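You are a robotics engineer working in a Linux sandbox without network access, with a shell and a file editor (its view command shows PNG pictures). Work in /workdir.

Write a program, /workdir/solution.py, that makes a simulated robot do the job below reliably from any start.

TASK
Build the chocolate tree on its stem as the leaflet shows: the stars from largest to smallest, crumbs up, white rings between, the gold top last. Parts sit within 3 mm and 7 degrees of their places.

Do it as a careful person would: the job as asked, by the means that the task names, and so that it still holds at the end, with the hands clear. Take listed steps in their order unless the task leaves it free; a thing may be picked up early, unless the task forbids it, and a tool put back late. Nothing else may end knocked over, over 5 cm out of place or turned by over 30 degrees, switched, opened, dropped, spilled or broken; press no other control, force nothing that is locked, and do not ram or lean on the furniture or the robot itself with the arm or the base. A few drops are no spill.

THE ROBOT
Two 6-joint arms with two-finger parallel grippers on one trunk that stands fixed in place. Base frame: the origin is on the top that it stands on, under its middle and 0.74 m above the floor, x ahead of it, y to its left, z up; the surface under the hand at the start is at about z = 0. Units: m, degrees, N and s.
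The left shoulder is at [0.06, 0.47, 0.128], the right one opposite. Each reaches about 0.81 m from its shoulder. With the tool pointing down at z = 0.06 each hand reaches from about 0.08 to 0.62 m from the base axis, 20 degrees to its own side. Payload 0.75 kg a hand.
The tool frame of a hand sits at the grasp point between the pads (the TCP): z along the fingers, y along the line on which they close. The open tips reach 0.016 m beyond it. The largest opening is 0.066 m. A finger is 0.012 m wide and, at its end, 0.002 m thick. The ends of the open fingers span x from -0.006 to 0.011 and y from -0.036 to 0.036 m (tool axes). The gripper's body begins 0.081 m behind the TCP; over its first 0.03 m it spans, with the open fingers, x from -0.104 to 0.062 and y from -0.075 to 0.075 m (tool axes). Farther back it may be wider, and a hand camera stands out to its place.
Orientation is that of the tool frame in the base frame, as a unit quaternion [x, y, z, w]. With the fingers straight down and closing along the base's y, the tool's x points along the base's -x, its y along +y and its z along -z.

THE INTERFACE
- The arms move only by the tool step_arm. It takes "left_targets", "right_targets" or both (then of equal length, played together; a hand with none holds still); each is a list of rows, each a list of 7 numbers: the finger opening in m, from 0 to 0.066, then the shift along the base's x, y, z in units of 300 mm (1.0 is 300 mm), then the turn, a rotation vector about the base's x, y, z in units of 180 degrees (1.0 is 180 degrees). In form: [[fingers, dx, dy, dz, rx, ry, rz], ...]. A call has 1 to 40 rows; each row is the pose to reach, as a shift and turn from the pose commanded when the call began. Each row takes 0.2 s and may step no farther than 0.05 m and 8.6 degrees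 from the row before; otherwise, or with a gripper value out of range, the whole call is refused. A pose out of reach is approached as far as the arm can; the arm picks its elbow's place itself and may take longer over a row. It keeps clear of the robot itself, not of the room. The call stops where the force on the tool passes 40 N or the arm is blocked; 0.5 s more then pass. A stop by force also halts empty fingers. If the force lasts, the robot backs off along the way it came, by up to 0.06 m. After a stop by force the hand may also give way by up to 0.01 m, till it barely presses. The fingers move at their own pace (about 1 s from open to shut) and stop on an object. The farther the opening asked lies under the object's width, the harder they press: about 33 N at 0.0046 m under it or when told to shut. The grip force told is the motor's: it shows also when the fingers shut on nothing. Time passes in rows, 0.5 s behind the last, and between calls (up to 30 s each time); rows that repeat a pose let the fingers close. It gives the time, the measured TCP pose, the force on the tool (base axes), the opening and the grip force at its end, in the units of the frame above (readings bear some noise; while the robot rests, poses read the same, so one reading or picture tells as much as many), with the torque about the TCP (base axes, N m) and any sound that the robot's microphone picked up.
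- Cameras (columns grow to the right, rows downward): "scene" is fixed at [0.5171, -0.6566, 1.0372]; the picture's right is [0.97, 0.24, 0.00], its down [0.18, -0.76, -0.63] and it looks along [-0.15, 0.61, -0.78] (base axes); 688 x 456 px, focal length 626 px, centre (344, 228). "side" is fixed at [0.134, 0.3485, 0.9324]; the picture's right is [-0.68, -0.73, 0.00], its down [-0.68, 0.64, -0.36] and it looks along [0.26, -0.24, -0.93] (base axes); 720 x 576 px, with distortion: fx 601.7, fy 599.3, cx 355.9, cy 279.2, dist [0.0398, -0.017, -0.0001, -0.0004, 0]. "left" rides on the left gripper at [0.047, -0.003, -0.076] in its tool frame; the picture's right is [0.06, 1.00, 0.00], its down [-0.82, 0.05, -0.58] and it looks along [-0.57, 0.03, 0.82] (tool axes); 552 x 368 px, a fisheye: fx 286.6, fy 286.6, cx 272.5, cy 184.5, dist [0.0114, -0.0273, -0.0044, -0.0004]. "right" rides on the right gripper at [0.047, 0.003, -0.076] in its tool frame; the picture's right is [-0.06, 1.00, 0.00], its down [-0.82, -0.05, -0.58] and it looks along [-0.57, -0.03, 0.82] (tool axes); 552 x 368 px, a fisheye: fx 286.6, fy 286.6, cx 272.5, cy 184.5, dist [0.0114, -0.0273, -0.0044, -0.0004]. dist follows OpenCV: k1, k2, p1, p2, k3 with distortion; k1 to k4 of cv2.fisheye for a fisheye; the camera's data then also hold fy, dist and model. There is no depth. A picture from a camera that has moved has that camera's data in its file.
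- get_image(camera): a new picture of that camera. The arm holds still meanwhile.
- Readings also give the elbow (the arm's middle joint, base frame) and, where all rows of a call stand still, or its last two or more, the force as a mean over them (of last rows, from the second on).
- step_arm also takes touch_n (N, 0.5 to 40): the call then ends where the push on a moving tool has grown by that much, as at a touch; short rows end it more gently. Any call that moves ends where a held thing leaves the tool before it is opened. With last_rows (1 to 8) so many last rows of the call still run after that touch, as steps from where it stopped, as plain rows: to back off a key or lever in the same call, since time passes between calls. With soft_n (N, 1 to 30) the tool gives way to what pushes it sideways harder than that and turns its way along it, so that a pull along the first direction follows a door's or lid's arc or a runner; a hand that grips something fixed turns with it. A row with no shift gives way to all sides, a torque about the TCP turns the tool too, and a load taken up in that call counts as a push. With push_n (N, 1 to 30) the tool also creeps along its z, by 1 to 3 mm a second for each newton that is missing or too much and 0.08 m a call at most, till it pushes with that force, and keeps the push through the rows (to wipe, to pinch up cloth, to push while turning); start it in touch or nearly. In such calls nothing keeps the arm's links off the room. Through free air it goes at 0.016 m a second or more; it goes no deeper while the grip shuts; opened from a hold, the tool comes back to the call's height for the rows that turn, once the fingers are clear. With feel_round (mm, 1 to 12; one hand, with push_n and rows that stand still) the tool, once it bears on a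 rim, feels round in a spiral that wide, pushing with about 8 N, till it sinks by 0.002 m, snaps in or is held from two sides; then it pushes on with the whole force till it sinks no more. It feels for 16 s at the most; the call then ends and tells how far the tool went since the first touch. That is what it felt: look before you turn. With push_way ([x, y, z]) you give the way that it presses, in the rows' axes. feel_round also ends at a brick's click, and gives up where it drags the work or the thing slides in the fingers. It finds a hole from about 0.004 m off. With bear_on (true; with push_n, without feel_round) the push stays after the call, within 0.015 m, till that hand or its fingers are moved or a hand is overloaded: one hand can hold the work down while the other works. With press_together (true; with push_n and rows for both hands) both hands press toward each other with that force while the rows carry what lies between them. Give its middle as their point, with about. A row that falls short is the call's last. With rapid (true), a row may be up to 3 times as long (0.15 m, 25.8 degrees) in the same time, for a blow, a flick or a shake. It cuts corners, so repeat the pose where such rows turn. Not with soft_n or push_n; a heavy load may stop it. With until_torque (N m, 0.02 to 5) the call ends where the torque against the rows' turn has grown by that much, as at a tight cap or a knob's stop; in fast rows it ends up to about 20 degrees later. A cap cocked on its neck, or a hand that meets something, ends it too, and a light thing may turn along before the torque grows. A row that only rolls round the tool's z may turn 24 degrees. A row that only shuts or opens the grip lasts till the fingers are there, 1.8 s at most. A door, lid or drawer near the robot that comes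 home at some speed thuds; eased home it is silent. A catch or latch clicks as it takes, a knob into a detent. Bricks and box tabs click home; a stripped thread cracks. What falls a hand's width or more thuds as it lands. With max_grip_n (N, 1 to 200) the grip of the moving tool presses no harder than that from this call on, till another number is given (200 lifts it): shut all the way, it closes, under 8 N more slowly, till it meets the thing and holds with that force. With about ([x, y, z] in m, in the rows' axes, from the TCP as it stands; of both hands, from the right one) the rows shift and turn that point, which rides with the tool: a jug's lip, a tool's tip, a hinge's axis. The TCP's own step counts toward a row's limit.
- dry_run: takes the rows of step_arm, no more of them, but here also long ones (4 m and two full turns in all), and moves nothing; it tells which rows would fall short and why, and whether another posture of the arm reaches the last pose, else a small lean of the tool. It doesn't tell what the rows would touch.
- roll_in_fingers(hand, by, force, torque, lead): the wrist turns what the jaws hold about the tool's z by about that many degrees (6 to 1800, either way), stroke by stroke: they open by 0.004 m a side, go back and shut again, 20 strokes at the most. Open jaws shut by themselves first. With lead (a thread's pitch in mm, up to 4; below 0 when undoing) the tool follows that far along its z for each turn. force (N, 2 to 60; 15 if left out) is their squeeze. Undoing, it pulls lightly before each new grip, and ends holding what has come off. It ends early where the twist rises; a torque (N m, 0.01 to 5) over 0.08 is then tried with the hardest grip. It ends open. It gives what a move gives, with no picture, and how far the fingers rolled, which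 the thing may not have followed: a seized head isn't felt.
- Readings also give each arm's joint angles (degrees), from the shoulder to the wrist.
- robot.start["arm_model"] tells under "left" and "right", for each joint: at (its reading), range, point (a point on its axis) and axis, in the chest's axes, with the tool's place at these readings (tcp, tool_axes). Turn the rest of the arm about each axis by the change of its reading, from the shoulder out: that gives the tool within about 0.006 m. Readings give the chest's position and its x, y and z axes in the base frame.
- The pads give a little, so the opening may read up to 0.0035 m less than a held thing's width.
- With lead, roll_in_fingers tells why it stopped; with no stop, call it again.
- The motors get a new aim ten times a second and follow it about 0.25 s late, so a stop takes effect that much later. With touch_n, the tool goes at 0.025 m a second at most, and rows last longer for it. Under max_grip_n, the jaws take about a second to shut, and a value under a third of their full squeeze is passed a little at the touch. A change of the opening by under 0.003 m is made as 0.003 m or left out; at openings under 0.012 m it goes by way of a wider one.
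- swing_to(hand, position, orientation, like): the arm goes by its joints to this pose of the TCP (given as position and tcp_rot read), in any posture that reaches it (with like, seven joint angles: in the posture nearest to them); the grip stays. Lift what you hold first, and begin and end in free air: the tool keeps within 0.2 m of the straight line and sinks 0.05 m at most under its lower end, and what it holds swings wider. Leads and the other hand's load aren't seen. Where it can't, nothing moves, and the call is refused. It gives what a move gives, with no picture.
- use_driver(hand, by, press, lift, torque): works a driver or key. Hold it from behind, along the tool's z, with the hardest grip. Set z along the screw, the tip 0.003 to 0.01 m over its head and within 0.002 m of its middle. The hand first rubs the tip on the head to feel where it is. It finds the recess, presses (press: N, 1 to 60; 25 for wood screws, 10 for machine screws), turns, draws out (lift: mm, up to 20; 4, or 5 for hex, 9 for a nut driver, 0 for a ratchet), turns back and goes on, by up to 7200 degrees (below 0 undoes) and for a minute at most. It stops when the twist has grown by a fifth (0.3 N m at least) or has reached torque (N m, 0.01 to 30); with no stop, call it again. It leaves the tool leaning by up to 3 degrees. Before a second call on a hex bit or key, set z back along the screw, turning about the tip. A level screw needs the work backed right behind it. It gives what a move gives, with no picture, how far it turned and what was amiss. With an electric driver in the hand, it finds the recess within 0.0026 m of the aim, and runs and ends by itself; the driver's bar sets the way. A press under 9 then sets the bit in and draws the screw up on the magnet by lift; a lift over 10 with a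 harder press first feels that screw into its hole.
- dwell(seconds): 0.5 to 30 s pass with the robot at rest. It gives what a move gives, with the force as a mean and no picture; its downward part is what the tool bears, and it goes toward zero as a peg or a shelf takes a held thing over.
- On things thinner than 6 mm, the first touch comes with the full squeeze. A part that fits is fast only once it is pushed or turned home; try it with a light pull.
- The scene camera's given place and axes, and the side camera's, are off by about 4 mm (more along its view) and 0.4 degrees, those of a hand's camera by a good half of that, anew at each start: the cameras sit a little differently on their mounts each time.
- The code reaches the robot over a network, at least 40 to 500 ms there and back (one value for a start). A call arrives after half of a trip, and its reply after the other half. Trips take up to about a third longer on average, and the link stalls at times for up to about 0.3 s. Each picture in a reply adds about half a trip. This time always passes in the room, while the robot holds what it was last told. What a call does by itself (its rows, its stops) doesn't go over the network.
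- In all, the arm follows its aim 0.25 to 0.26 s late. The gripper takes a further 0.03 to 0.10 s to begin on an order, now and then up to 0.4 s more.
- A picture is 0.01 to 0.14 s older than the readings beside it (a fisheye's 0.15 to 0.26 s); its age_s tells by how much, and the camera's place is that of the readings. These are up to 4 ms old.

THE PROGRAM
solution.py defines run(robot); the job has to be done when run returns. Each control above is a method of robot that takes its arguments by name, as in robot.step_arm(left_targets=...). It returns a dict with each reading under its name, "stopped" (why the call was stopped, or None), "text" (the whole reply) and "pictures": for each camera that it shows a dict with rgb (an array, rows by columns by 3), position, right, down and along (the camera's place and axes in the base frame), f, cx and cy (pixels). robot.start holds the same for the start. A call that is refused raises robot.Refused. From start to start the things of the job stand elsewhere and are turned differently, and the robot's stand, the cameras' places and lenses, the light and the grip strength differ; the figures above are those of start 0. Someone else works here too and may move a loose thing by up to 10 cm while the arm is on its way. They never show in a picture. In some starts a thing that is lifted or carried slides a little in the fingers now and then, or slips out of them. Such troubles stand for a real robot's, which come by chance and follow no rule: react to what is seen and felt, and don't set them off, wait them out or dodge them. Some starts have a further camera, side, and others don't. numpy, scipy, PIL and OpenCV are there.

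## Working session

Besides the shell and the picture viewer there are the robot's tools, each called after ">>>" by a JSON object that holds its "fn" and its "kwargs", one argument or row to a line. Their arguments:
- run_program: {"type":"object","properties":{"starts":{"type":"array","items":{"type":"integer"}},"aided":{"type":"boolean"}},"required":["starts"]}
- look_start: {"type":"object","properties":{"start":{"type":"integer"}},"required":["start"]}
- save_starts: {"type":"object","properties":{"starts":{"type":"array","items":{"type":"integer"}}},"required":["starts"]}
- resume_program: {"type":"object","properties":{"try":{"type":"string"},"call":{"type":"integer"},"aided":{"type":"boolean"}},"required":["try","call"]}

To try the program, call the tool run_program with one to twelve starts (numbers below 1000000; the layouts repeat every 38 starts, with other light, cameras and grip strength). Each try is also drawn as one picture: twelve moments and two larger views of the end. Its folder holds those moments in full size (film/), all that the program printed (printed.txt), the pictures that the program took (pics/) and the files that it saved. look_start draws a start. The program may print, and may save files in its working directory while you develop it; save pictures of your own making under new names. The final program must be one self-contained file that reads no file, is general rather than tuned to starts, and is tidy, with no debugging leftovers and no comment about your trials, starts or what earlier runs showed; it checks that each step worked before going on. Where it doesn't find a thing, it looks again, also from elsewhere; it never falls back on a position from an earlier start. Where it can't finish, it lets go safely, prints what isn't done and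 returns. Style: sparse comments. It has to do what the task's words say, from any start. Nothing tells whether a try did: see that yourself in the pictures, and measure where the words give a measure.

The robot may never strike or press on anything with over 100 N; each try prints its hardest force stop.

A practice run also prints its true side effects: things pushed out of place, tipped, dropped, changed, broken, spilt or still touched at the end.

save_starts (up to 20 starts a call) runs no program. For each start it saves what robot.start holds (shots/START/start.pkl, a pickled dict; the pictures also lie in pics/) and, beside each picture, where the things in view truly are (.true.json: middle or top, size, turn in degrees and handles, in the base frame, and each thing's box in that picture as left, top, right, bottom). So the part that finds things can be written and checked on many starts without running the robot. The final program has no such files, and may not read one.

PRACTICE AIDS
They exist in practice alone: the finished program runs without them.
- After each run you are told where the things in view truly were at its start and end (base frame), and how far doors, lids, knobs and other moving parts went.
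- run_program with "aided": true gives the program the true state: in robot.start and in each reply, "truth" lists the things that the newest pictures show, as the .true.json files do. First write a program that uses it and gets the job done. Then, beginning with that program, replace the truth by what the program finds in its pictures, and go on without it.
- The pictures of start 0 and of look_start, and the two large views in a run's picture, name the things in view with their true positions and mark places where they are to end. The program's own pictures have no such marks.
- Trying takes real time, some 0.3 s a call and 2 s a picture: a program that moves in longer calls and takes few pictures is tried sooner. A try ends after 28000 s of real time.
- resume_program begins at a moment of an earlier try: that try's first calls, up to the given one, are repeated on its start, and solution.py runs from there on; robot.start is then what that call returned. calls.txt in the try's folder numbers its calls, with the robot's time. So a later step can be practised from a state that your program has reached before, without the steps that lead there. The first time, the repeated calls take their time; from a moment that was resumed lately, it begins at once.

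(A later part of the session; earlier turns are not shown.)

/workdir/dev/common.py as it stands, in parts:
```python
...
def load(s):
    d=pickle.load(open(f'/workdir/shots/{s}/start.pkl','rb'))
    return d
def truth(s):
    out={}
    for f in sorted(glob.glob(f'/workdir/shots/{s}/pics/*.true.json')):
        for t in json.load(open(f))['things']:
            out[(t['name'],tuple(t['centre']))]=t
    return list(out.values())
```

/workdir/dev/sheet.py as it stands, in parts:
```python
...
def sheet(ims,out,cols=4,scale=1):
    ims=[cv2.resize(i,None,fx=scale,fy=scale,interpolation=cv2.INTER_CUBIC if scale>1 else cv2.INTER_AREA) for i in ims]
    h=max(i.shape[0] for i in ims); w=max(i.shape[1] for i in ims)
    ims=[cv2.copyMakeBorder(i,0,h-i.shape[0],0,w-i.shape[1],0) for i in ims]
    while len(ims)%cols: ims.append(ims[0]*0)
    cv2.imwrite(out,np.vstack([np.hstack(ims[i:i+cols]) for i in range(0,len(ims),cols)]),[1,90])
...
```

View /workdir/dev/v.jpg

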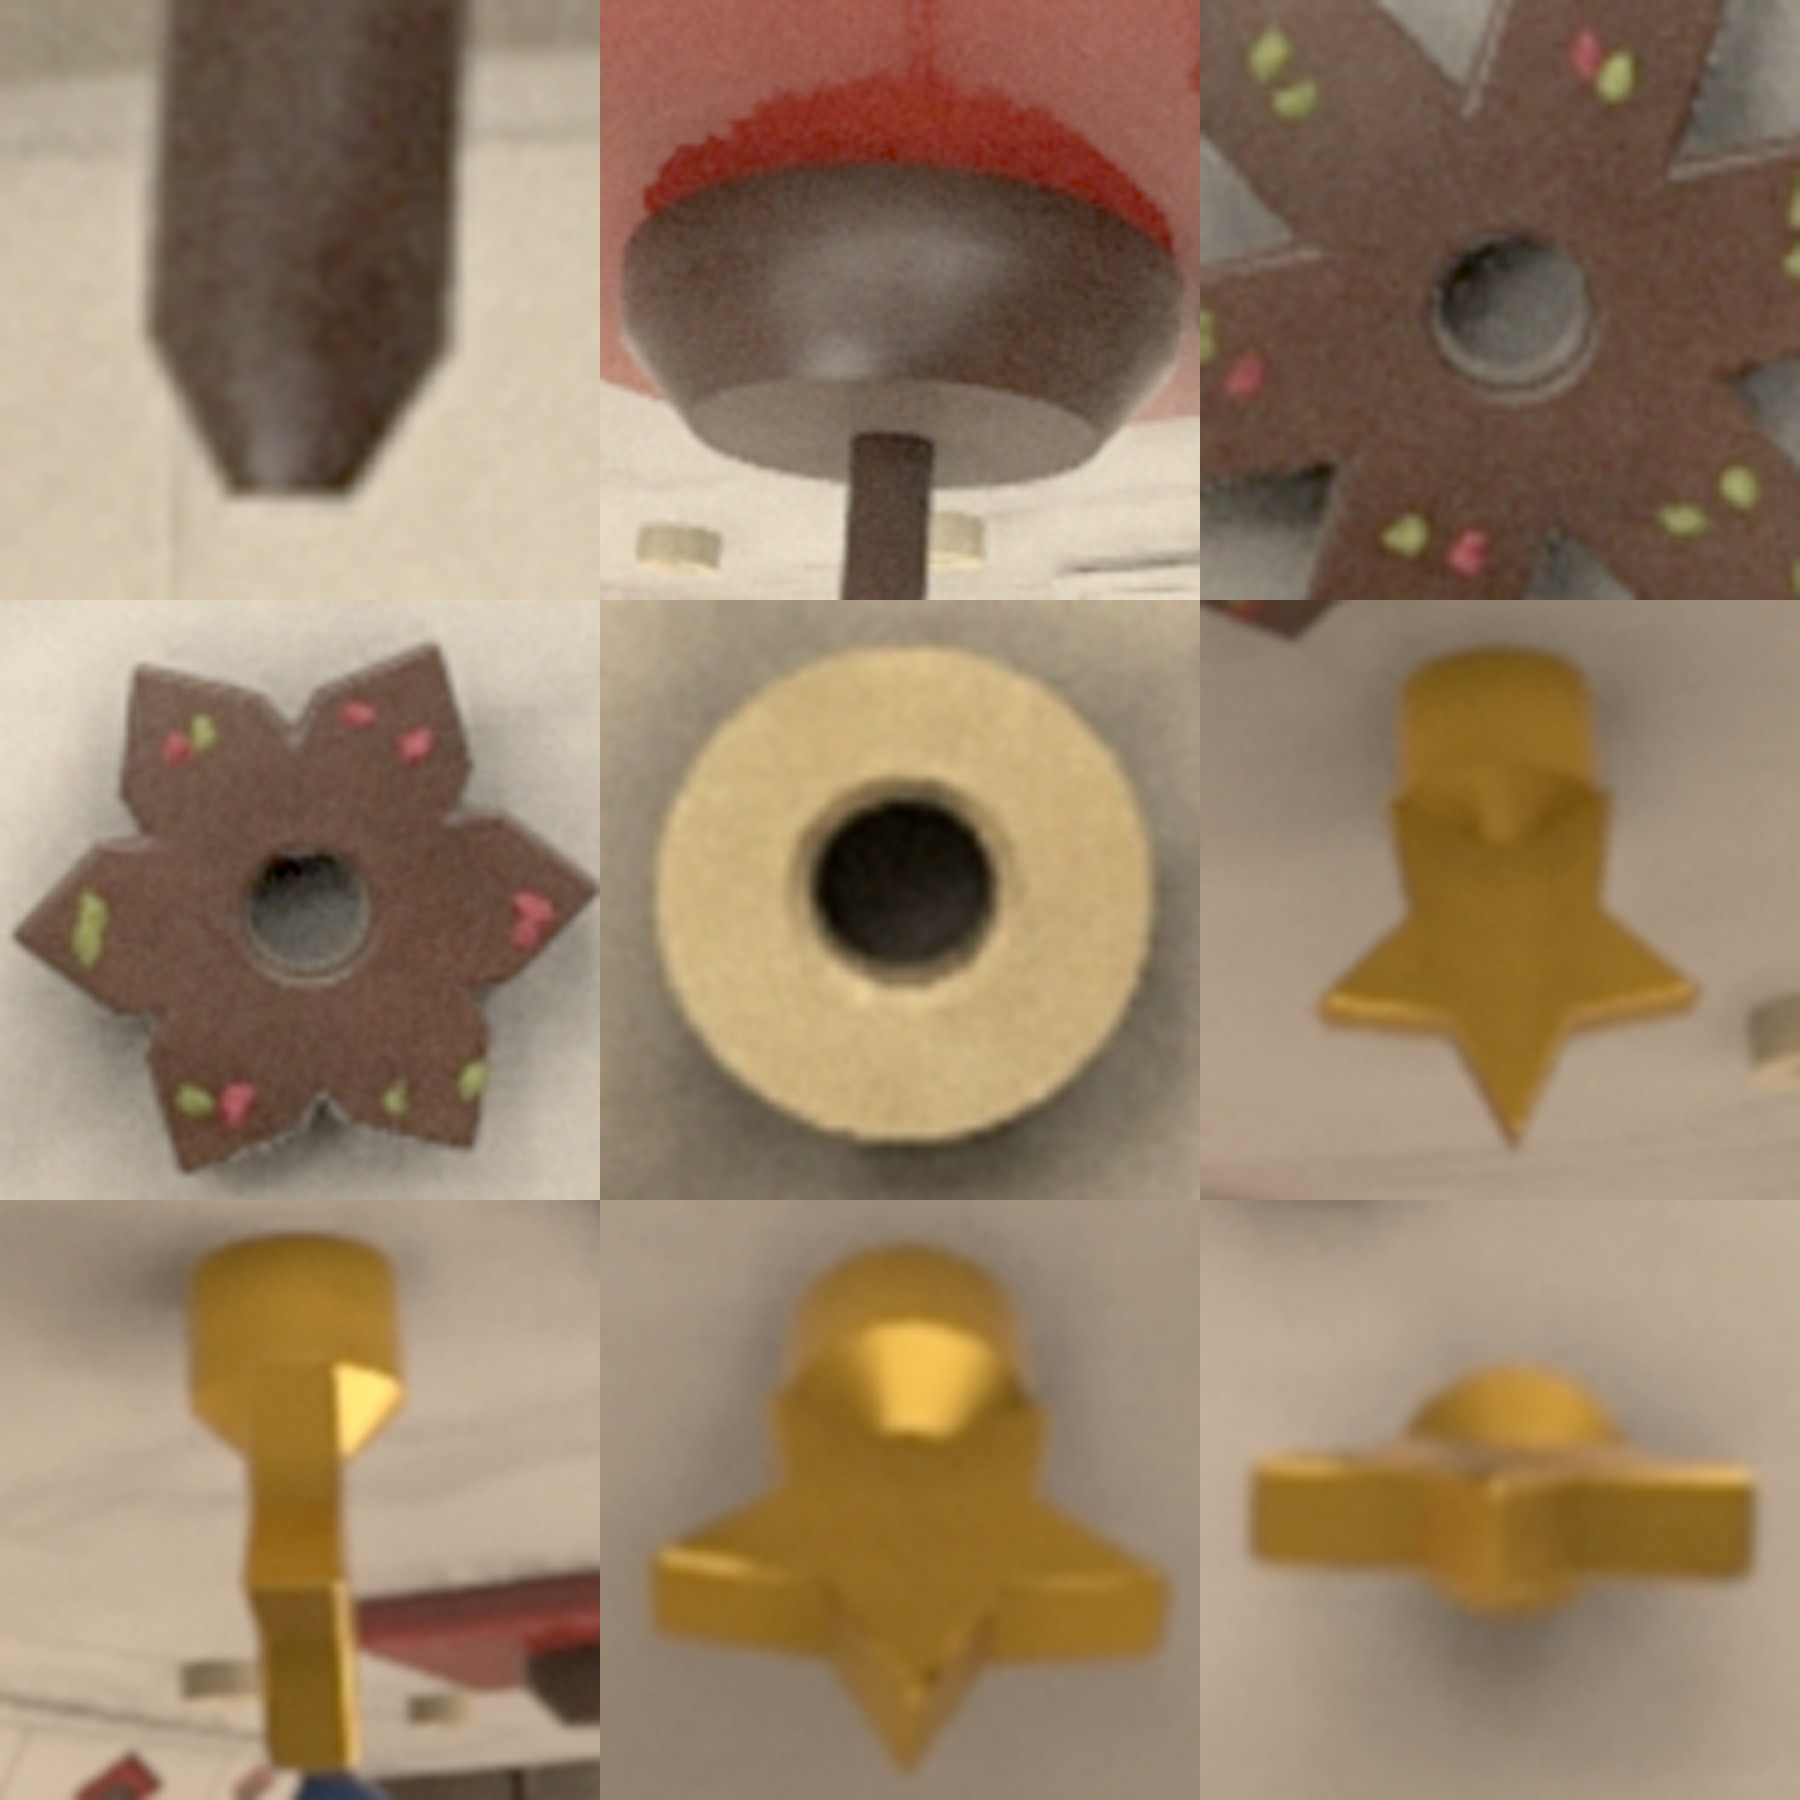

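```bash
cd /workdir; cat > dev/vis0.py <<'E'
import numpy as np, cv2
from scipy.spatial.transform import Rotation as Rot
from scipy.ndimage import map_coordinates, gaussian_filter1d
def pose(p=(0,0,0),R=np.eye(3)):
    T=np.eye(4); T[:3,:3]=R; T[:3,3]=p; return T
def Rz(a): return Rot.from_euler('z',a,degrees=True).as_matrix()
def twist(x): return pose(x[:3],Rot.from_rotvec(x[3:6]).as_matrix())
def app(T,P): return P@T[:3,:3].T+T[:3,3]
inv=np.linalg.inv
class Camera:
    def __init__(s,pic):
        s.rgb=pic['rgb'].astype(np.float32)
        s.T=pose(pic['position'],Rot.from_matrix(np.column_stack([pic['right'],pic['down'],pic['along']])).as_matrix())
        s.f=np.array([pic['f'],pic.get('fy',pic['f'])]); s.c=np.array([pic['cx'],pic['cy']])
        s.k=np.array(pic.get('dist',np.zeros(5))); s.fish=pic.get('model')=='fisheye'
        s.h,s.w=s.rgb.shape[:2]
    def project(s,P):
        k=s.k
        if s.fish:
            r=np.hypot(P[...,0],P[...,1])+1e-12; t=np.arctan2(r,P[...,2]); q=t*t
            xy=P[...,:2]*(t*(1+q*(k[0]+q*(k[1]+q*(k[2]+q*k[3]))))/r)[...,None]
        else:
            xy=P[...,:2]/P[...,2:]; x,y=xy[...,0],xy[...,1]; q=x*x+y*y
            g=1+q*(k[0]+q*(k[1]+q*k[4]))
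            xy=np.stack([x*g+2*k[2]*x*y+k[3]*(q+2*x*x),y*g+k[2]*(q+2*y*y)+2*k[3]*x*y],-1)
        return xy*s.f+s.c
def lathe(prof,n=48):
    a=np.arange(n)*2*np.pi/n
    return np.vstack([np.column_stack([r*np.cos(a),r*np.sin(a),np.full(n,z)]) for r,z in prof])
def prism(xy,z0,z1): return np.array([[x,y,z] for z in (z0,z1) for x,y in xy])
def star(R,w=.008,tip=.0095,h=.010):
    bar=prism([(R,0),(R-tip,w),(tip-R,w),(-R,0),(tip-R,-w),(R-tip,-w)],0,h)
    return [bar@Rz(a).T for a in (0,60,120)]
def hull(T,V):
    P=app(T,V); c=P.mean(0); c/=np.linalg.norm(c)
    u=np.cross([0,1.,0],c); u/=np.linalg.norm(u); v=np.cross(c,u)
    q=np.column_stack([P@u,P@v])/(P@c)[:,None]
    return cv2.convexHull(q.astype(np.float32),returnPoints=False)[:,0]
def samples(cam,T,V,step=3.):
    H=V[hull(T,V)]; H=np.vstack([H,H[:1]]); px=cam.project(app(T,H))
    L=np.r_[0,np.cumsum(np.linalg.norm(np.diff(px,axis=0),axis=1))]
    n=max(8,int(L[-1]/step)); t=np.interp((np.arange(n)+.5)*L[-1]/n,L,np.arange(len(L))); i=t.astype(int)
    X=H[i]+(H[i+1]-H[i])*(t-i)[:,None]
    p=cam.project(app(T,X)); d=cam.project(app(T,X+(H[i+1]-H[i])*1e-3))-p
    d/=np.linalg.norm(d,axis=1)[:,None]
    return X,p,np.column_stack([d[:,1],-d[:,0]])
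def inside(cam,T,V,p):
    _,q,_=samples(cam,T,V,1.5)
    m=np.zeros((cam.h,cam.w),np.uint8); cv2.fillPoly(m,[np.round(q*16).astype(np.int32)],1,shift=4); return m
def fingermask(cam):
    m=np.zeros((cam.h,cam.w),np.uint8)
    cv2.fillPoly(m,[np.int32([[0,160],[182,112],[195,150],[125,368],[0,368]]),np.int32([[552,165],[355,115],[350,160],[400,368],[552,368]])],1)
    yy,xx=np.mgrid[:cam.h,:cam.w]; m[np.hypot(xx-cam.c[0],yy-cam.c[1])>275]=1
    return m
W={'red':np.array([.5,-1,-.3]),'choc':np.array([-.5,-.5,-.3]),'ring':np.array([1,.6,-1.6]),'gold':np.array([.6,.2,-1.2])}
def search(cam,p,n,w,reach):
    t=np.arange(-reach-2,reach+2.01,.5); q=p[:,None]+n[:,None]*t[None,:,None]
    tg=np.column_stack([-n[:,1],n[:,0]])[:,None]
    img=cam.rgb@w.astype(np.float32)
    prof=sum(cv2.remap(img,(q+k*tg).astype(np.float32),None,cv2.INTER_LINEAR,borderMode=cv2.BORDER_REPLICATE) for k in (-1,0,1))/3
    g=-gaussian_filter1d(prof,1.4,axis=1,order=1)[:,3:-3]*2; t=t[3:-3]
    j=1+np.argmax((g*np.exp(-.5*(t/reach)**2*.5))[:,1:-1],1); r=np.arange(len(p))
    a,b,c=g[r,j-1],g[r,j],g[r,j+1]
    return t[j]+.5*np.clip(.5*(a-c)/np.minimum(a-2*b+c,-1e-6),-1,1),b
def collect(cam,bodies,poses,reach,block):
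    masks=[[inside(cam,T,V,None) for V in pieces] for (kind,pieces),T in zip(bodies,poses)]
    out=[]
    total=sum(m.astype(np.int16) for ms in masks for m in ms)
    for b,((kind,pieces),T) in enumerate(zip(bodies,poses)):
        for k,V in enumerate(pieces):
            X,p,n=samples(cam,T,V)
            ok=(p[:,0]>4)&(p[:,1]>4)&(p[:,0]<cam.w-5)&(p[:,1]<cam.h-5); X,p,n=X[ok],p[ok],n[ok]
            if not len(p): continue
            o=np.round(p+2*n).astype(int); i=np.round(p).astype(int)
            oth=total-masks[b][k]
            ok=(oth[o[:,1],o[:,0]]==0)&(block[i[:,1],i[:,0]]==0)
            X,p,n=X[ok],p[ok],n[ok]
            if not len(p): continue
            d,s=search(cam,p,n,W[kind],reach)
            out.append((b,X,p+n*d[:,None],n,s))
    return out
def solve(cam,obs,place,x,prior=None,c=1.):
    def res(x):
        P=place(x)
        return np.concatenate([((cam.project(app(P[b],X))-q)*n).sum(1) for b,X,q,n,s in obs])
    w0=np.concatenate([np.clip(s/12,0,1) for *_,s in obs])
    for it in range(4):
        r=res(x); J=np.column_stack([(res(x+1e-6*e)-r)/1e-6 for e in np.eye(len(x))])
        w=w0/(1+(r/c)**2)
        A=J.T@(J*w[:,None]); g=J.T@(w*r)
        if prior is not None: A=A+np.diag(1/prior**2); g=g+x/prior**2
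        x=x-np.linalg.solve(A,g)
    return x,res(x)
def draw(cam,bodies,poses,scale=2):
    im=cv2.resize(cam.rgb[:,:,::-1].astype(np.uint8),None,fx=scale,fy=scale,interpolation=cv2.INTER_CUBIC)
    for (kind,pieces),T in zip(bodies,poses):
        for V in pieces:
            for q in samples(cam,T,V,2)[1]:
                cv2.circle(im,tuple(np.round(((q+.5)*scale-.5)*16).astype(int)),8,(0,255,0),-1,cv2.LINE_AA,4)
    return im
PLATE=[prism([(.065,.065),(-.065,.065),(-.065,-.065),(.065,-.065)],0,.008)]
STEM=[lathe([(.03,.008),(.03,.014),(.021,.03)]),lathe([(.0045,.03),(.0045,.1415),(.0019,.146)],24)]
RING=[lathe([(.014,0),(.014,.012)])]
SR={'largest':.058,'large':.05,'medium':.042,'small':.034,'smallest':.027}
def world(truth):
    B,P=[],[]
    for t in truth:
        T=pose([*t['centre'][:2],0],Rz(t['yaw'])); n=t['name']
        if 'stem' in n: B+=[('red',PLATE),('choc',STEM)]; P+=[T,T]
        elif 'star' in n: B.append(('choc',star(SR[n.split()[0]]))); P.append(T)
        elif 'ring' in n: B.append(('ring',RING)); P.append(T)
    return B,P
def fitcam(cam,B,P,x=None):
    x=np.zeros(6) if x is None else x
    place=lambda x:[inv(cam.T@twist(x))@T for T in P]
    block=fingermask(cam)
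    for reach in (24,16,10,6,4,3,3):
        ps=place(x); vis=[i for i,T in enumerate(ps) if T[2,3]>.45*np.linalg.norm(T[:3,3])]
        obs=collect(cam,[B[i] for i in vis],[ps[i] for i in vis],reach,block)
        obs=[(vis[b],*r) for b,*r in obs]
        x,r=solve(cam,obs,place,x,np.array([.02]*3+[.1]*3),max(.7,reach/4))
    return x,r,vis,place(x)
E
cat > dev/an1.py <<'E'
from vis0 import *; from common import *; from sheet import sheet
np.set_printoptions(suppress=True,linewidth=200)
log=pickle.load(open('/workdir/runs/005_start0/log.pkl','rb'))
B,P=world(truth(0)); ims=[]; out=[]
for k in range(0,len(log),2):
    mv=log[k][2]; h=log[k][1]; cam=Camera(log[k+1][2]['pictures'][h])
    x,r,vis,ps=fitcam(cam,B,P)
    Tt=pose(mv[h+'_position'],Rot.from_quat(mv[h+'_tcp_rot']).as_matrix())
    X=inv(Tt)@cam.T; Ct=cam.T@twist(x); Ttrue=Ct@inv(X)
    print(k//2,h,len(r),'%.2f'%np.median(abs(r)),'cam d',np.round((Ct-cam.T)[:3,3]*1e3,1),'tcp d',np.round((Ttrue-Tt)[:3,3]*1e3,1),'rot base',np.round(np.degrees(Rot.from_matrix((Ct@inv(cam.T))[:3,:3]).as_rotvec()),1),'rot tool',np.round(np.degrees(Rot.from_matrix((inv(Tt)@Ttrue)[:3,:3]).as_rotvec()),1),mv[h+'_joint angles'])
    ims.append(draw(cam,[B[i] for i in vis],[ps[i] for i in vis]))
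sheet([ims[i] for i in (0,13,18,20,22,24)],'v.jpg',2)
E
cd dev; time python3 an1.py
```

```text
0 left 454 0.28 cam d [-3.3 -1.   1.6] tcp d [-3.4 -2.3  1.5] rot base [-1.4  0.   0.6] rot tool [ 1.4  0.  -0.6] [65.6, 8.2, 0.0, 83.9, -0.2, 88.3, 65.3]
1 left 463 0.21 cam d [-2.7 -0.1 -0.1] tcp d [-1.6 -1.2  0.1] rot base [-1.  -0.8  1. ] rot tool [ 1.3 -0.8 -0.6] [51.6, 23.3, 0.0, 58.8, 16.1, 109.6, 56.4]
2 left 496 0.22 cam d [-1.7 -0.1 -0.1] tcp d [-1.  -1.4 -0.1] rot base [-0.8 -0.5  1.1] rot tool [ 1.3 -0.5 -0.4] [44.1, 38.6, 0.0, 37.7, 28.9, 125.3, 56.6]
3 left 496 0.35 cam d [-1.7 -1.3  0.7] tcp d [-1.1 -3.   1.7] rot base [-1.7 -0.1  0.8] rot tool [ 1.1 -1.3 -0.8] [55.5, -0.1, 0.0, 94.7, 0.8, 86.5, 10.3]
4 left 483 0.24 cam d [-2.6  2.5 -2.2] tcp d [-1.4 -0.  -1.7] rot base [-1.8 -0.7  0.6] rot tool [ 0.9 -1.7 -0.3] [53.0, 23.3, 0.0, 58.5, 2.9, 117.5, 8.6]
5 left 449 0.38 cam d [-0.6 -1.   1.4] tcp d [ 1.1 -2.4  2.3] rot base [-1.1 -0.6  1.2] rot tool [-0.5 -1.1 -1.2] [43.3, 4.9, 0.0, 88.7, 0.5, 87.6, -46.7]
6 left 473 0.26 cam d [-0.5 -0.5 -1.4] tcp d [-0.2 -3.1 -0.8] rot base [-1.7 -0.2  0. ] rot tool [-0.2 -1.7 -0.1] [54.4, 22.4, 0.0, 59.7, -12.1, 113.0, -39.7]
7 left 433 0.35 cam d [-3.9  0.1  3.7] tcp d [-3.8 -2.   2.6] rot base [-1.6 -0.1  0.1] rot tool [ 1.2  1.1 -0.1] [65.6, 28.2, 0.0, 53.7, 0.2, 99.9, 111.1]
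8 left 423 0.27 cam d [-2.3  0.3  1.8] tcp d [-1.8 -1.1  1.6] rot base [-1.  -0.6  0.9] rot tool [ 1.4  0.4 -0.5] [51.3, 21.2, 0.0, 63.7, 19.4, 93.4, 98.5]
9 left 390 0.25 cam d [-2.1 -1.   2.9] tcp d [-2.7 -2.9  2.5] rot base [-1.2  0.2  0.7] rot tool [ 0.   1.2 -0.8] [52.1, 17.3, 0.0, 68.3, 11.6, 79.1, 140.9]
10 left 458 0.29 cam d [-3.2 -2.8  2.2] tcp d [-3.3 -4.7  1.9] rot base [-1.1 -0.1  0.5] rot tool [-0.3  1.  -0.7] [53.5, 15.8, 0.0, 70.3, 0.4, 74.8, 175.3]
11 left 459 0.26 cam d [-3.1 -1.5  1.3] tcp d [-3.  -2.7  1.3] rot base [-1.4 -0.1  0.9] rot tool [ 1.4 -0.1 -0.9] [64.3, 10.4, 0.0, 80.1, 2.4, 91.6, 64.8]
12 left 453 0.30 cam d [-1.1 -3.3 -0.2] tcp d [-0.4 -5.5  0. ] rot base [-1.4 -0.3  0.5] rot tool [-1.  -0.8 -0.9] [55.2, 22.4, 0.0, 59.8, -19.2, 103.2, -83.6]
13 left 511 0.37 cam d [-1.7 -1.4  1.5] tcp d [-1.5 -2.5  2.6] rot base [-1.5  0.1  0.4] rot tool [ 1.  -1.  -0.8] [61.2, -19.2, 0.0, 124.3, -7.8, 57.4, 19.5]
14 left 323 0.41 cam d [-4.7  2.   2. ] tcp d [-4.1  1.7  3.3] rot base [-1.5  0.1  0.7] rot tool [ 0.6 -1.  -1.1] [58.0, -9.4, 0.0, 120.3, -9.8, 40.4, 18.7]
15 left 236 0.57 cam d [-3.9 -0.3  2.3] tcp d [-3.9 -0.3  2.8] rot base [-1.7  1.1  0.1] rot tool [ 1.1 -0.4 -1.6] [58.7, -7.0, 0.0, 130.0, -59.7, 12.6, 68.2]
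16 left 261 0.61 cam d [-2.9  0.3  2.1] tcp d [-3.4 -0.5  2.6] rot base [-1.1  0.6 -0.4] rot tool [ 1.1 -0.4 -0.6] [57.5, 0.2, 0.0, 123.9, -50.6, 12.0, 57.6]
17 left 266 0.41 cam d [-4.7 -0.4  0.6] tcp d [-4.8 -0.8  1.6] rot base [-1.6  0.5 -0.1] rot tool [ 1.  -0.7 -1.1] [60.5, -12.6, 0.0, 135.6, -57.0, 14.3, 66.2]
18 left 484 0.61 cam d [-6.5  2.2  0.8] tcp d [-6.   3.1 -1. ] rot base [-0.8  2.3  0.9] rot tool [ 0.6  1.  -2.3] [61.8, -6.4, 0.0, 144.5, -120.1, 14.9, 132.7]
19 left 386 0.66 cam d [-4.2 -1.6  1.3] tcp d [-4.7 -1.3 -0.2] rot base [-0.4  1.7  0.4] rot tool [ 0.9  0.9 -1.2] [59.7, 2.1, 0.0, 138.7, -86.4, 9.5, 96.5]
20 left 318 0.59 cam d [-6.3  3.   7.6] tcp d [-7.6  3.4  4.2] rot base [0.6 2.6 0. ] rot tool [ 1.   2.3 -0.9] [58.2, 7.4, 0.0, 132.0, -78.2, 8.7, 88.4]
21 left 425 0.38 cam d [ 1.5 -1.3  0.9] tcp d [ 0.6 -3.5  1.2] rot base [-1.6  0.9  1. ] rot tool [ 1.8 -1.  -0.4] [65.6, -10.4, 0.0, 123.0, 2.1, 84.9, 6.0]
22 left 347 0.50 cam d [-2.1 -0.4  0.3] tcp d [-2.5 -2.1  0.3] rot base [-1.2  0.2  1.3] rot tool [ 1.3 -0.9 -0.7] [65.5, 10.3, 0.0, 120.9, 2.5, 79.8, 3.8]
23 left 309 0.30 cam d [-3.6 -0.7 -1.4] tcp d [-1.9 -1.4 -1.3] rot base [-0.5 -1.1  0.6] rot tool [ 0.2 -1.2 -0.6] [25.8, 6.9, 0.0, 107.5, -1.5, 94.8, -3.6]
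24 left 181 0.22 cam d [-3.   0.6 -0. ] tcp d [-1.  -0.4  0.1] rot base [-0.7 -1.4  0.7] rot tool [ 0.3 -1.5 -0.6] [25.8, 16.0, 0.0, 111.2, -2.1, 82.0, -3.7]
25 left 149 0.27 cam d [-1.3  2.   2.1] tcp d [-0.1  2.2  3.3] rot base [-0.6 -0.9  0.7] rot tool [-0.2 -1.  -0.7] [20.6, -17.7, 0.0, 153.2, 7.0, 25.9, -15.2]
26 left 191 0.40 cam d [ 0.2 -1.2  8.1] tcp d [-0.1 -0.   7.2] rot base [1.1 0.4 0.1] rot tool [-0.8  0.9  0.2] [27.9, -5.8, 0.0, 131.8, 0.9, 33.8, -2.8]
27 left 79 0.19 cam d [-3.4  0.3  0.9] tcp d [-1.6  1.1  2.7] rot base [-0.3 -1.4  1. ] rot tool [-0.7 -1.4 -0.8] [28.5, 7.4, 0.0, 124.1, 0.5, 28.3, -1.9]
28 left 150 0.24 cam d [ 4.7 -7.6 -1.8] tcp d [ 1.  -2.4 -1.7] rot base [3.4 2.4 0.6] rot tool [-1.2  3.7 -1.4] [28.8, 42.3, 0.0, 66.3, -0.2, 101.0, -1.1]
29 right 299 0.46 cam d [-1.8 -1.3  3.1] tcp d [ 0.5 -2.8  2.9] rot base [-1.  -1.3 -0.7] rot tool [1.6 0.4 0.7] [47.5, 3.2, 0.0, 104.2, 0.8, 72.7, -22.4]
30 right 264 0.48 cam d [-1.4 -4.8  1.8] tcp d [-4.5 -4.2  0. ] rot base [-1.3  0.   2.3] rot tool [-1.2  1.2 -2. ] [38.6, 2.0, 0.0, 139.1, 81.5, 20.0, -107.3]
31 right 310 1.02 cam d [ 9.  -2.9  0.7] tcp d [ 4.5 -1.6 -0.5] rot base [-0.7  0.5  3.1] rot tool [-2.2  0.9 -2.2] [42.1, 8.0, 0.0, 133.5, 84.4, 17.4, -104.9]
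32 right 208 0.41 cam d [ -8.  -27.9   9.2] tcp d [ -6.9 -23.1   9.1] rot base [ 3.5 -0.8  0.3] rot tool [-3.6  0.1 -0.2] [61.0, 14.4, 0.0, 91.5, -1.8, 75.0, 75.2]
33 right 181 1.31 cam d [-16.2   9.6  14.3] tcp d [-16.6   8.8  13.9] rot base [-0.7  0.5 -0.3] rot tool [ 0.8  0.3 -0.2] [73.9, 21.0, 0.0, 105.6, -40.9, 59.8, 112.7]
34 right 134 1.49 cam d [-1.6 65.4 -8.4] tcp d [-1.8 31.4  8.5] rot base [-28.5  -0.   -0.3] rot tool [27.5 -7.4  0.1] [56.2, 19.6, 0.0, 97.0, -1.0, 64.1, 71.5]
35 right 217 1.26 cam d [0.8 4.1 2.8] tcp d [1.8 0.3 3. ] rot base [-2.5 -0.6 -0.4] rot tool [ 1.7 -1.3  1.4] [42.0, 28.8, 0.0, 80.6, 25.2, 87.6, 52.7]
real	0m6.793s
user	0m6.492s
sys	0m0.288s
```

View /workdir/dev/v.jpg

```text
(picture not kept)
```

```bash
cd /workdir; cat > dev/an2.py <<'E'
from vis0 import *; from common import *; from sheet import sheet
import vis0
np.set_printoptions(suppress=True,linewidth=200)
log=pickle.load(open('/workdir/runs/005_start0/log.pkl','rb'))
names='w tip h ph pz0 pz dr0 dz0 dr1 dz1 sr sz tr rr rh bias biasred biasring'.split()
s0=np.array([8,9.5,10,65,0,8,34,14,24,30,4.5,141.5,1.9,14,12,0,0,0.])
TR=[t for t in truth(0) if any(k in t['name'] for k in('stem','star','ring'))]
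def model(s):
    d=dict(zip(names,s/1000)); B=[]; O=[]
    for o,t in enumerate(TR):
        n=t['name']
        if 'stem' in n:
            a=d['ph']
            B+=[('red',[prism([(a,a),(-a,a),(-a,-a),(a,-a)],d['pz0'],d['pz'])]),('choc',[lathe([(d['dr0'],d['pz']),(d['dr0'],d['dz0']),(d['dr1'],d['dz1'])]),lathe([(d['sr'],d['dz1']),(d['sr'],d['sz']),(d['tr'],.146)],24)])]; O+=[o,o]
        elif 'star' in n: B.append(('choc',star(SR[n.split()[0]],d['w'],d['tip'],d['h']))); O.append(o)
        else: B.append(('ring',[lathe([(d['rr'],0),(d['rr'],d['rh'])])])); O.append(o)
    return B,O
def poses(y,O): return [pose([TR[o]['centre'][0]+y[o,0],TR[o]['centre'][1]+y[o,1],0],Rz(TR[o]['yaw']+np.degrees(y[o,2]))) for o in O]
cams=[Camera(log[2*k+1][2]['pictures']['left']) for k in range(28)]
B,O=model(s0); y=np.zeros((len(TR),3)); s=s0.copy()
xs=[fitcam(c,B,poses(y,O))[0] for c in cams]
def obs_for(cam,x,B,P,reach):
    ps=[inv(cam.T@twist(x))@T for T in P]; block=fingermask(cam); out=[]
    vis=[i for i,T in enumerate(ps) if T[2,3]>.62*np.linalg.norm(T[:3,3])]
    masks={(b,k):inside(cam,ps[b],V,None) for b in vis for k,V in enumerate(B[b][1])}
    for (b,k),m in masks.items():
        V=B[b][1][k]; T=ps[b]; hi=hull(T,V); hi=np.r_[hi,hi[0]]; H=V[hi]; px=cam.project(app(T,H))
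        L=np.r_[0,np.cumsum(np.linalg.norm(np.diff(px,axis=0),axis=1))]; n=max(8,int(L[-1]/3))
        t=np.interp((np.arange(n)+.5)*L[-1]/n,L,np.arange(len(L))); i=t.astype(int)
        X,p,nn=samples(cam,T,V)
        ok=(p[:,0]>4)&(p[:,1]>4)&(p[:,0]<cam.w-5)&(p[:,1]<cam.h-5)
        o=np.clip(np.round(p+2*nn).astype(int),0,[cam.w-1,cam.h-1])
        oth=sum(mm for (bb,kk),mm in masks.items() if (bb,kk)!=(b,k) and not(B[b][0]=='choc' and B[bb][0]=='red'))+block
        ok&=oth[o[:,1],o[:,0]]==0
        if not ok.any(): continue
        d,st=search(cam,p[ok],nn[ok],W[B[b][0]] if not(B[b][0]=='choc' and 'stem' in TR[O[b]]['name']) else np.array([-1.,0,0]),reach)
        out.append((b,k,hi[i][ok],hi[i+1][ok],(t-i)[ok,None],p[ok]+nn[ok]*d[:,None],nn[ok],st))
    return out
def res(cam,ob,x,y,s):
    B,O=model(s); P=poses(y,O); C=inv(cam.T@twist(x))
    bi={'choc':s[-3],'red':s[-2],'ring':s[-1]}
    return np.concatenate([((cam.project(app(C@P[b],B[b][1][k][i]*(1-f)+B[b][1][k][j]*f))-q)*n).sum(1)+bi[B[b][0]] for b,k,i,j,f,q,n,st in ob])
for it,reach in enumerate((5,4,3,3,3)):
    B,O=model(s); P=poses(y,O); ny=y.size; ns=len(s); N=ny+ns+6*len(cams)
    A=np.zeros((N,N)); g=np.zeros(N); rr=[]
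    for ci,cam in enumerate(cams):
        ob=obs_for(cam,xs[ci],B,P,reach); f=lambda v:res(cam,ob,v[ny+ns:],v[:ny].reshape(-1,3),v[ny:ny+ns])
        v=np.r_[y.ravel(),s,xs[ci]]; r=f(v); J=np.column_stack([(f(v+1e-6*e)-r)/1e-6 for e in np.eye(len(v))])
        w=np.concatenate([np.clip(o[-1]/12,0,1) for o in ob])/(1+(r/.6)**2)
        ix=np.r_[np.arange(ny+ns),ny+ns+6*ci+np.arange(6)]
        A[np.ix_(ix,ix)]+=J.T@(J*w[:,None]); g[ix]+=J.T@(w*r); rr.append(np.median(abs(r)))
    pr=np.r_[np.tile([.0003,.0003,.005],len(TR)),np.full(ns,2.),np.tile([.01]*3+[.05]*3,len(cams))]
    cur=np.r_[y.ravel(),s-s0,np.ravel(xs)]
    d=-np.linalg.solve(A+np.diag(1/pr**2),g+cur/pr**2)
    y=y+d[:ny].reshape(-1,3); s=s+d[ny:ny+ns]; xs=np.array(xs)+d[ny+ns:].reshape(-1,6)
    print(np.round(np.mean(rr),3),dict(zip(names,np.round(s,2).tolist())))
B,O=model(s); P=poses(y,O)
print(np.round(y*[1000,1000,57.3],2))
pickle.dump((xs,y,s),open('an2.pkl','wb'))
for k,(cam,x) in enumerate(zip(cams,xs)):
    mv=log[2*k][2];h='left'
    Tt=pose(mv[h+'_position'],Rot.from_quat(mv[h+'_tcp_rot']).as_matrix())
    X=inv(Tt)@cam.T; Ct=cam.T@twist(x); Ttrue=Ct@inv(X)
    print(k,'%.2f'%rr[k],'tcp d',np.round((Ttrue-Tt)[:3,3]*1e3,1),'rot base',np.round(np.degrees(Rot.from_matrix((Ct@inv(cam.T))[:3,:3]).as_rotvec()),1),mv[h+'_joint angles'],mv['left_force'])
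print(X)
sheet([draw(cams[i],B[:2],[inv(cams[i].T@twist(xs[i]))@T for T in P[:2]]) for i in (13,16,18,20)],'v.jpg',2)
E
cd dev; time python3 an2.py
```

```text
0.42 {'w': 8.01, 'tip': 9.12, 'h': 10.06, 'ph': 64.14, 'pz0': 1.2, 'pz': 9.39, 'dr0': 33.69, 'dz0': 15.45, 'dr1': 24.43, 'dz1': 29.89, 'sr': 4.91, 'sz': 140.53, 'tr': 2.0, 'rr': 14.03, 'rh': 12.26, 'bias': -0.26, 'biasred': 0.19, 'biasring': -0.27}
0.21 {'w': 8.0, 'tip': 9.01, 'h': 10.11, 'ph': 64.23, 'pz0': 1.53, 'pz': 9.87, 'dr0': 33.66, 'dz0': 15.72, 'dr1': 24.54, 'dz1': 29.74, 'sr': 4.97, 'sz': 140.38, 'tr': 2.1, 'rr': 14.04, 'rh': 12.36, 'bias': -0.32, 'biasred': -0.05, 'biasring': -0.34}
0.188 {'w': 7.99, 'tip': 8.97, 'h': 10.13, 'ph': 64.44, 'pz0': 1.63, 'pz': 10.1, 'dr0': 33.65, 'dz0': 15.79, 'dr1': 24.67, 'dz1': 29.51, 'sr': 4.99, 'sz': 140.3, 'tr': 2.17, 'rr': 14.03, 'rh': 12.41, 'bias': -0.33, 'biasred': -0.29, 'biasring': -0.35}
0.189 {'w': 7.98, 'tip': 8.96, 'h': 10.13, 'ph': 64.7, 'pz0': 1.63, 'pz': 10.24, 'dr0': 33.66, 'dz0': 15.77, 'dr1': 24.84, 'dz1': 29.22, 'sr': 4.99, 'sz': 140.2, 'tr': 2.19, 'rr': 14.02, 'rh': 12.45, 'bias': -0.33, 'biasred': -0.55, 'biasring': -0.36}
0.19 {'w': 7.98, 'tip': 8.96, 'h': 10.13, 'ph': 64.88, 'pz0': 1.62, 'pz': 10.33, 'dr0': 33.68, 'dz0': 15.72, 'dr1': 24.98, 'dz1': 29.04, 'sr': 4.99, 'sz': 140.16, 'tr': 2.2, 'rr': 14.02, 'rh': 12.47, 'bias': -0.33, 'biasred': -0.73, 'biasring': -0.35}
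[[-0.53 -0.03  0.17]
 [ 0.25 -0.63 -0.31]
 [ 0.08  0.05  0.  ]
 [-0.27  0.01  0.16]
 [-0.11  0.09  0.  ]
 [ 0.    0.11  0.48]
 [ 0.42  0.5   0.  ]
 [-0.28 -0.21  0.3 ]
 [ 0.09  0.04  0.  ]
 [ 0.44  0.07  0.32]]
0 0.14 tcp d [-3.7 -2.   0.6] rot base [-1.5 -0.2  0.6] [65.6, 8.2, 0.0, 83.9, -0.2, 88.3, 65.3] [-4.2, 8.9, -4.7]
1 0.17 tcp d [-1.3 -0.2 -0.7] rot base [-1.2 -0.7  1. ] [51.6, 23.3, 0.0, 58.8, 16.1, 109.6, 56.4] [-9.2, 10.9, -5.8]
2 0.15 tcp d [-1.4 -0.3 -1.1] rot base [-1.1 -0.4  1.1] [44.1, 38.6, 0.0, 37.7, 28.9, 125.3, 56.6] [-15.3, 13.0, -7.9]
3 0.12 tcp d [-1.3 -3.5  1.8] rot base [-1.6 -0.2  0.8] [55.5, -0.1, 0.0, 94.7, 0.8, 86.5, 10.3] [5.5, -9.3, 2.7]
4 0.18 tcp d [-1.4 -1.3 -1.9] rot base [-1.6 -0.6  0.6] [53.0, 23.3, 0.0, 58.5, 2.9, 117.5, 8.6] [-7.7, 9.5, -5.0]
5 0.20 tcp d [ 0.4 -2.9  1.7] rot base [-1.2 -0.6  1.2] [43.3, 4.9, 0.0, 88.7, 0.5, 87.6, -46.7] [9.4, -8.4, 2.9]
6 0.22 tcp d [-1.  -3.2 -1.5] rot base [-1.7 -0.3  0. ] [54.4, 22.4, 0.0, 59.7, -12.1, 113.0, -39.7] [-7.6, 10.9, -5.0]
7 0.18 tcp d [-4.3 -1.8  2.3] rot base [-1.6 -0.2  0.1] [65.6, 28.2, 0.0, 53.7, 0.2, 99.9, 111.1] [-3.8, 9.3, -1.3]
8 0.17 tcp d [-1.9 -0.5  1.4] rot base [-1.1 -0.5  1. ] [51.3, 21.2, 0.0, 63.7, 19.4, 93.4, 98.5] [11.6, -14.0, 5.8]
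9 0.15 tcp d [-4.6 -2.   1.8] rot base [-1.3 -0.1  0.7] [52.1, 17.3, 0.0, 68.3, 11.6, 79.1, 140.9] [9.7, -10.7, 3.6]
10 0.12 tcp d [-4.5 -3.3  1.7] rot base [-1.4 -0.2  0.5] [53.5, 15.8, 0.0, 70.3, 0.4, 74.8, 175.3] [4.5, -7.4, 0.5]
11 0.14 tcp d [-3.3 -2.3  0.5] rot base [-1.5 -0.2  0.9] [64.3, 10.4, 0.0, 80.1, 2.4, 91.6, 64.8] [6.5, -12.2, 2.3]
12 0.16 tcp d [-1.6 -5.6 -0.2] rot base [-1.5 -0.5  0.4] [55.2, 22.4, 0.0, 59.8, -19.2, 103.2, -83.6] [5.4, -8.2, 5.9]
13 0.18 tcp d [-2.1 -2.7  2.9] rot base [-1.4 -0.   0.4] [61.2, -19.2, 0.0, 124.3, -7.8, 57.4, 19.5] [3.8, -7.6, 2.2]
14 0.24 tcp d [-3.5  0.6  3.2] rot base [-1.4  0.1  0.6] [58.0, -9.4, 0.0, 120.3, -9.8, 40.4, 18.7] [-3.9, 6.1, -1.3]
15 0.14 tcp d [-4.3 -0.7  2.9] rot base [-1.7  0.9  0.1] [58.7, -7.0, 0.0, 130.0, -59.7, 12.6, 68.2] [-0.3, -1.5, 3.9]
16 0.17 tcp d [-4.2 -0.1  2.5] rot base [-1.3  0.3 -0.4] [57.5, 0.2, 0.0, 123.9, -50.6, 12.0, 57.6] [-5.0, 6.9, 0.7]
17 0.14 tcp d [-4.2 -1.9  2.1] rot base [-1.5  0.6 -0.1] [60.5, -12.6, 0.0, 135.6, -57.0, 14.3, 66.2] [5.4, -8.1, -1.6]
18 0.15 tcp d [-5.7  2.  -1.1] rot base [-0.9  1.9  1. ] [61.8, -6.4, 0.0, 144.5, -120.1, 14.9, 132.7] [1.7, 0.1, 2.9]
19 0.17 tcp d [-4.9 -0.6 -1. ] rot base [-1.1  0.8 -0.1] [59.7, 2.1, 0.0, 138.7, -86.4, 9.5, 96.5] [-4.1, 5.8, 1.7]
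20 0.65 tcp d [-7.1  2.3  3.3] rot base [0.3 1.9 0.1] [58.2, 7.4, 0.0, 132.0, -78.2, 8.7, 88.4] [-5.3, 6.7, 3.1]
21 0.18 tcp d [-1.1 -4.2 -0. ] rot base [-1.7 -0.1  0.9] [65.6, -10.4, 0.0, 123.0, 2.1, 84.9, 6.0] [0.2, -1.0, 2.9]
22 0.28 tcp d [-2.4 -2.6 -0.1] rot base [-1.4 -0.1  1. ] [65.5, 10.3, 0.0, 120.9, 2.5, 79.8, 3.8] [-3.5, 7.2, 1.2]
23 0.12 tcp d [-1.3 -0.4 -2.1] rot base [-0.9 -1.   0.8] [25.8, 6.9, 0.0, 107.5, -1.5, 94.8, -3.6] [-8.7, 3.7, -1.3]
24 0.15 tcp d [-0.1 -0.5  0.4] rot base [-0.6 -0.7  0.8] [25.8, 16.0, 0.0, 111.2, -2.1, 82.0, -3.7] [1.4, -0.7, 3.7]
25 0.18 tcp d [0.6 2.  3.1] rot base [-0.6 -0.9  0.9] [20.6, -17.7, 0.0, 153.2, 7.0, 25.9, -15.2] [6.0, -3.3, -2.6]
26 0.23 tcp d [-1.   2.3  4.5] rot base [-0.9 -0.4  0.5] [27.9, -5.8, 0.0, 131.8, 0.9, 33.8, -2.8] [-6.0, 3.7, 0.9]
27 0.24 tcp d [-0.4  2.2  1.8] rot base [-1.4 -1.7  0.3] [28.5, 7.4, 0.0, 124.1, 0.5, 28.3, -1.9] [-7.2, 4.1, 2.1]
[[ 0.06189386 -0.81694311 -0.57338739  0.04613959]
 [ 0.99808194  0.0499367   0.03658905 -0.00363374]
 [-0.00125809 -0.57455224  0.81846695 -0.07480671]
 [ 0.          0.          0.          1.        ]]
real	0m12.732s
user	0m18.960s
sys	0m0.386s
```

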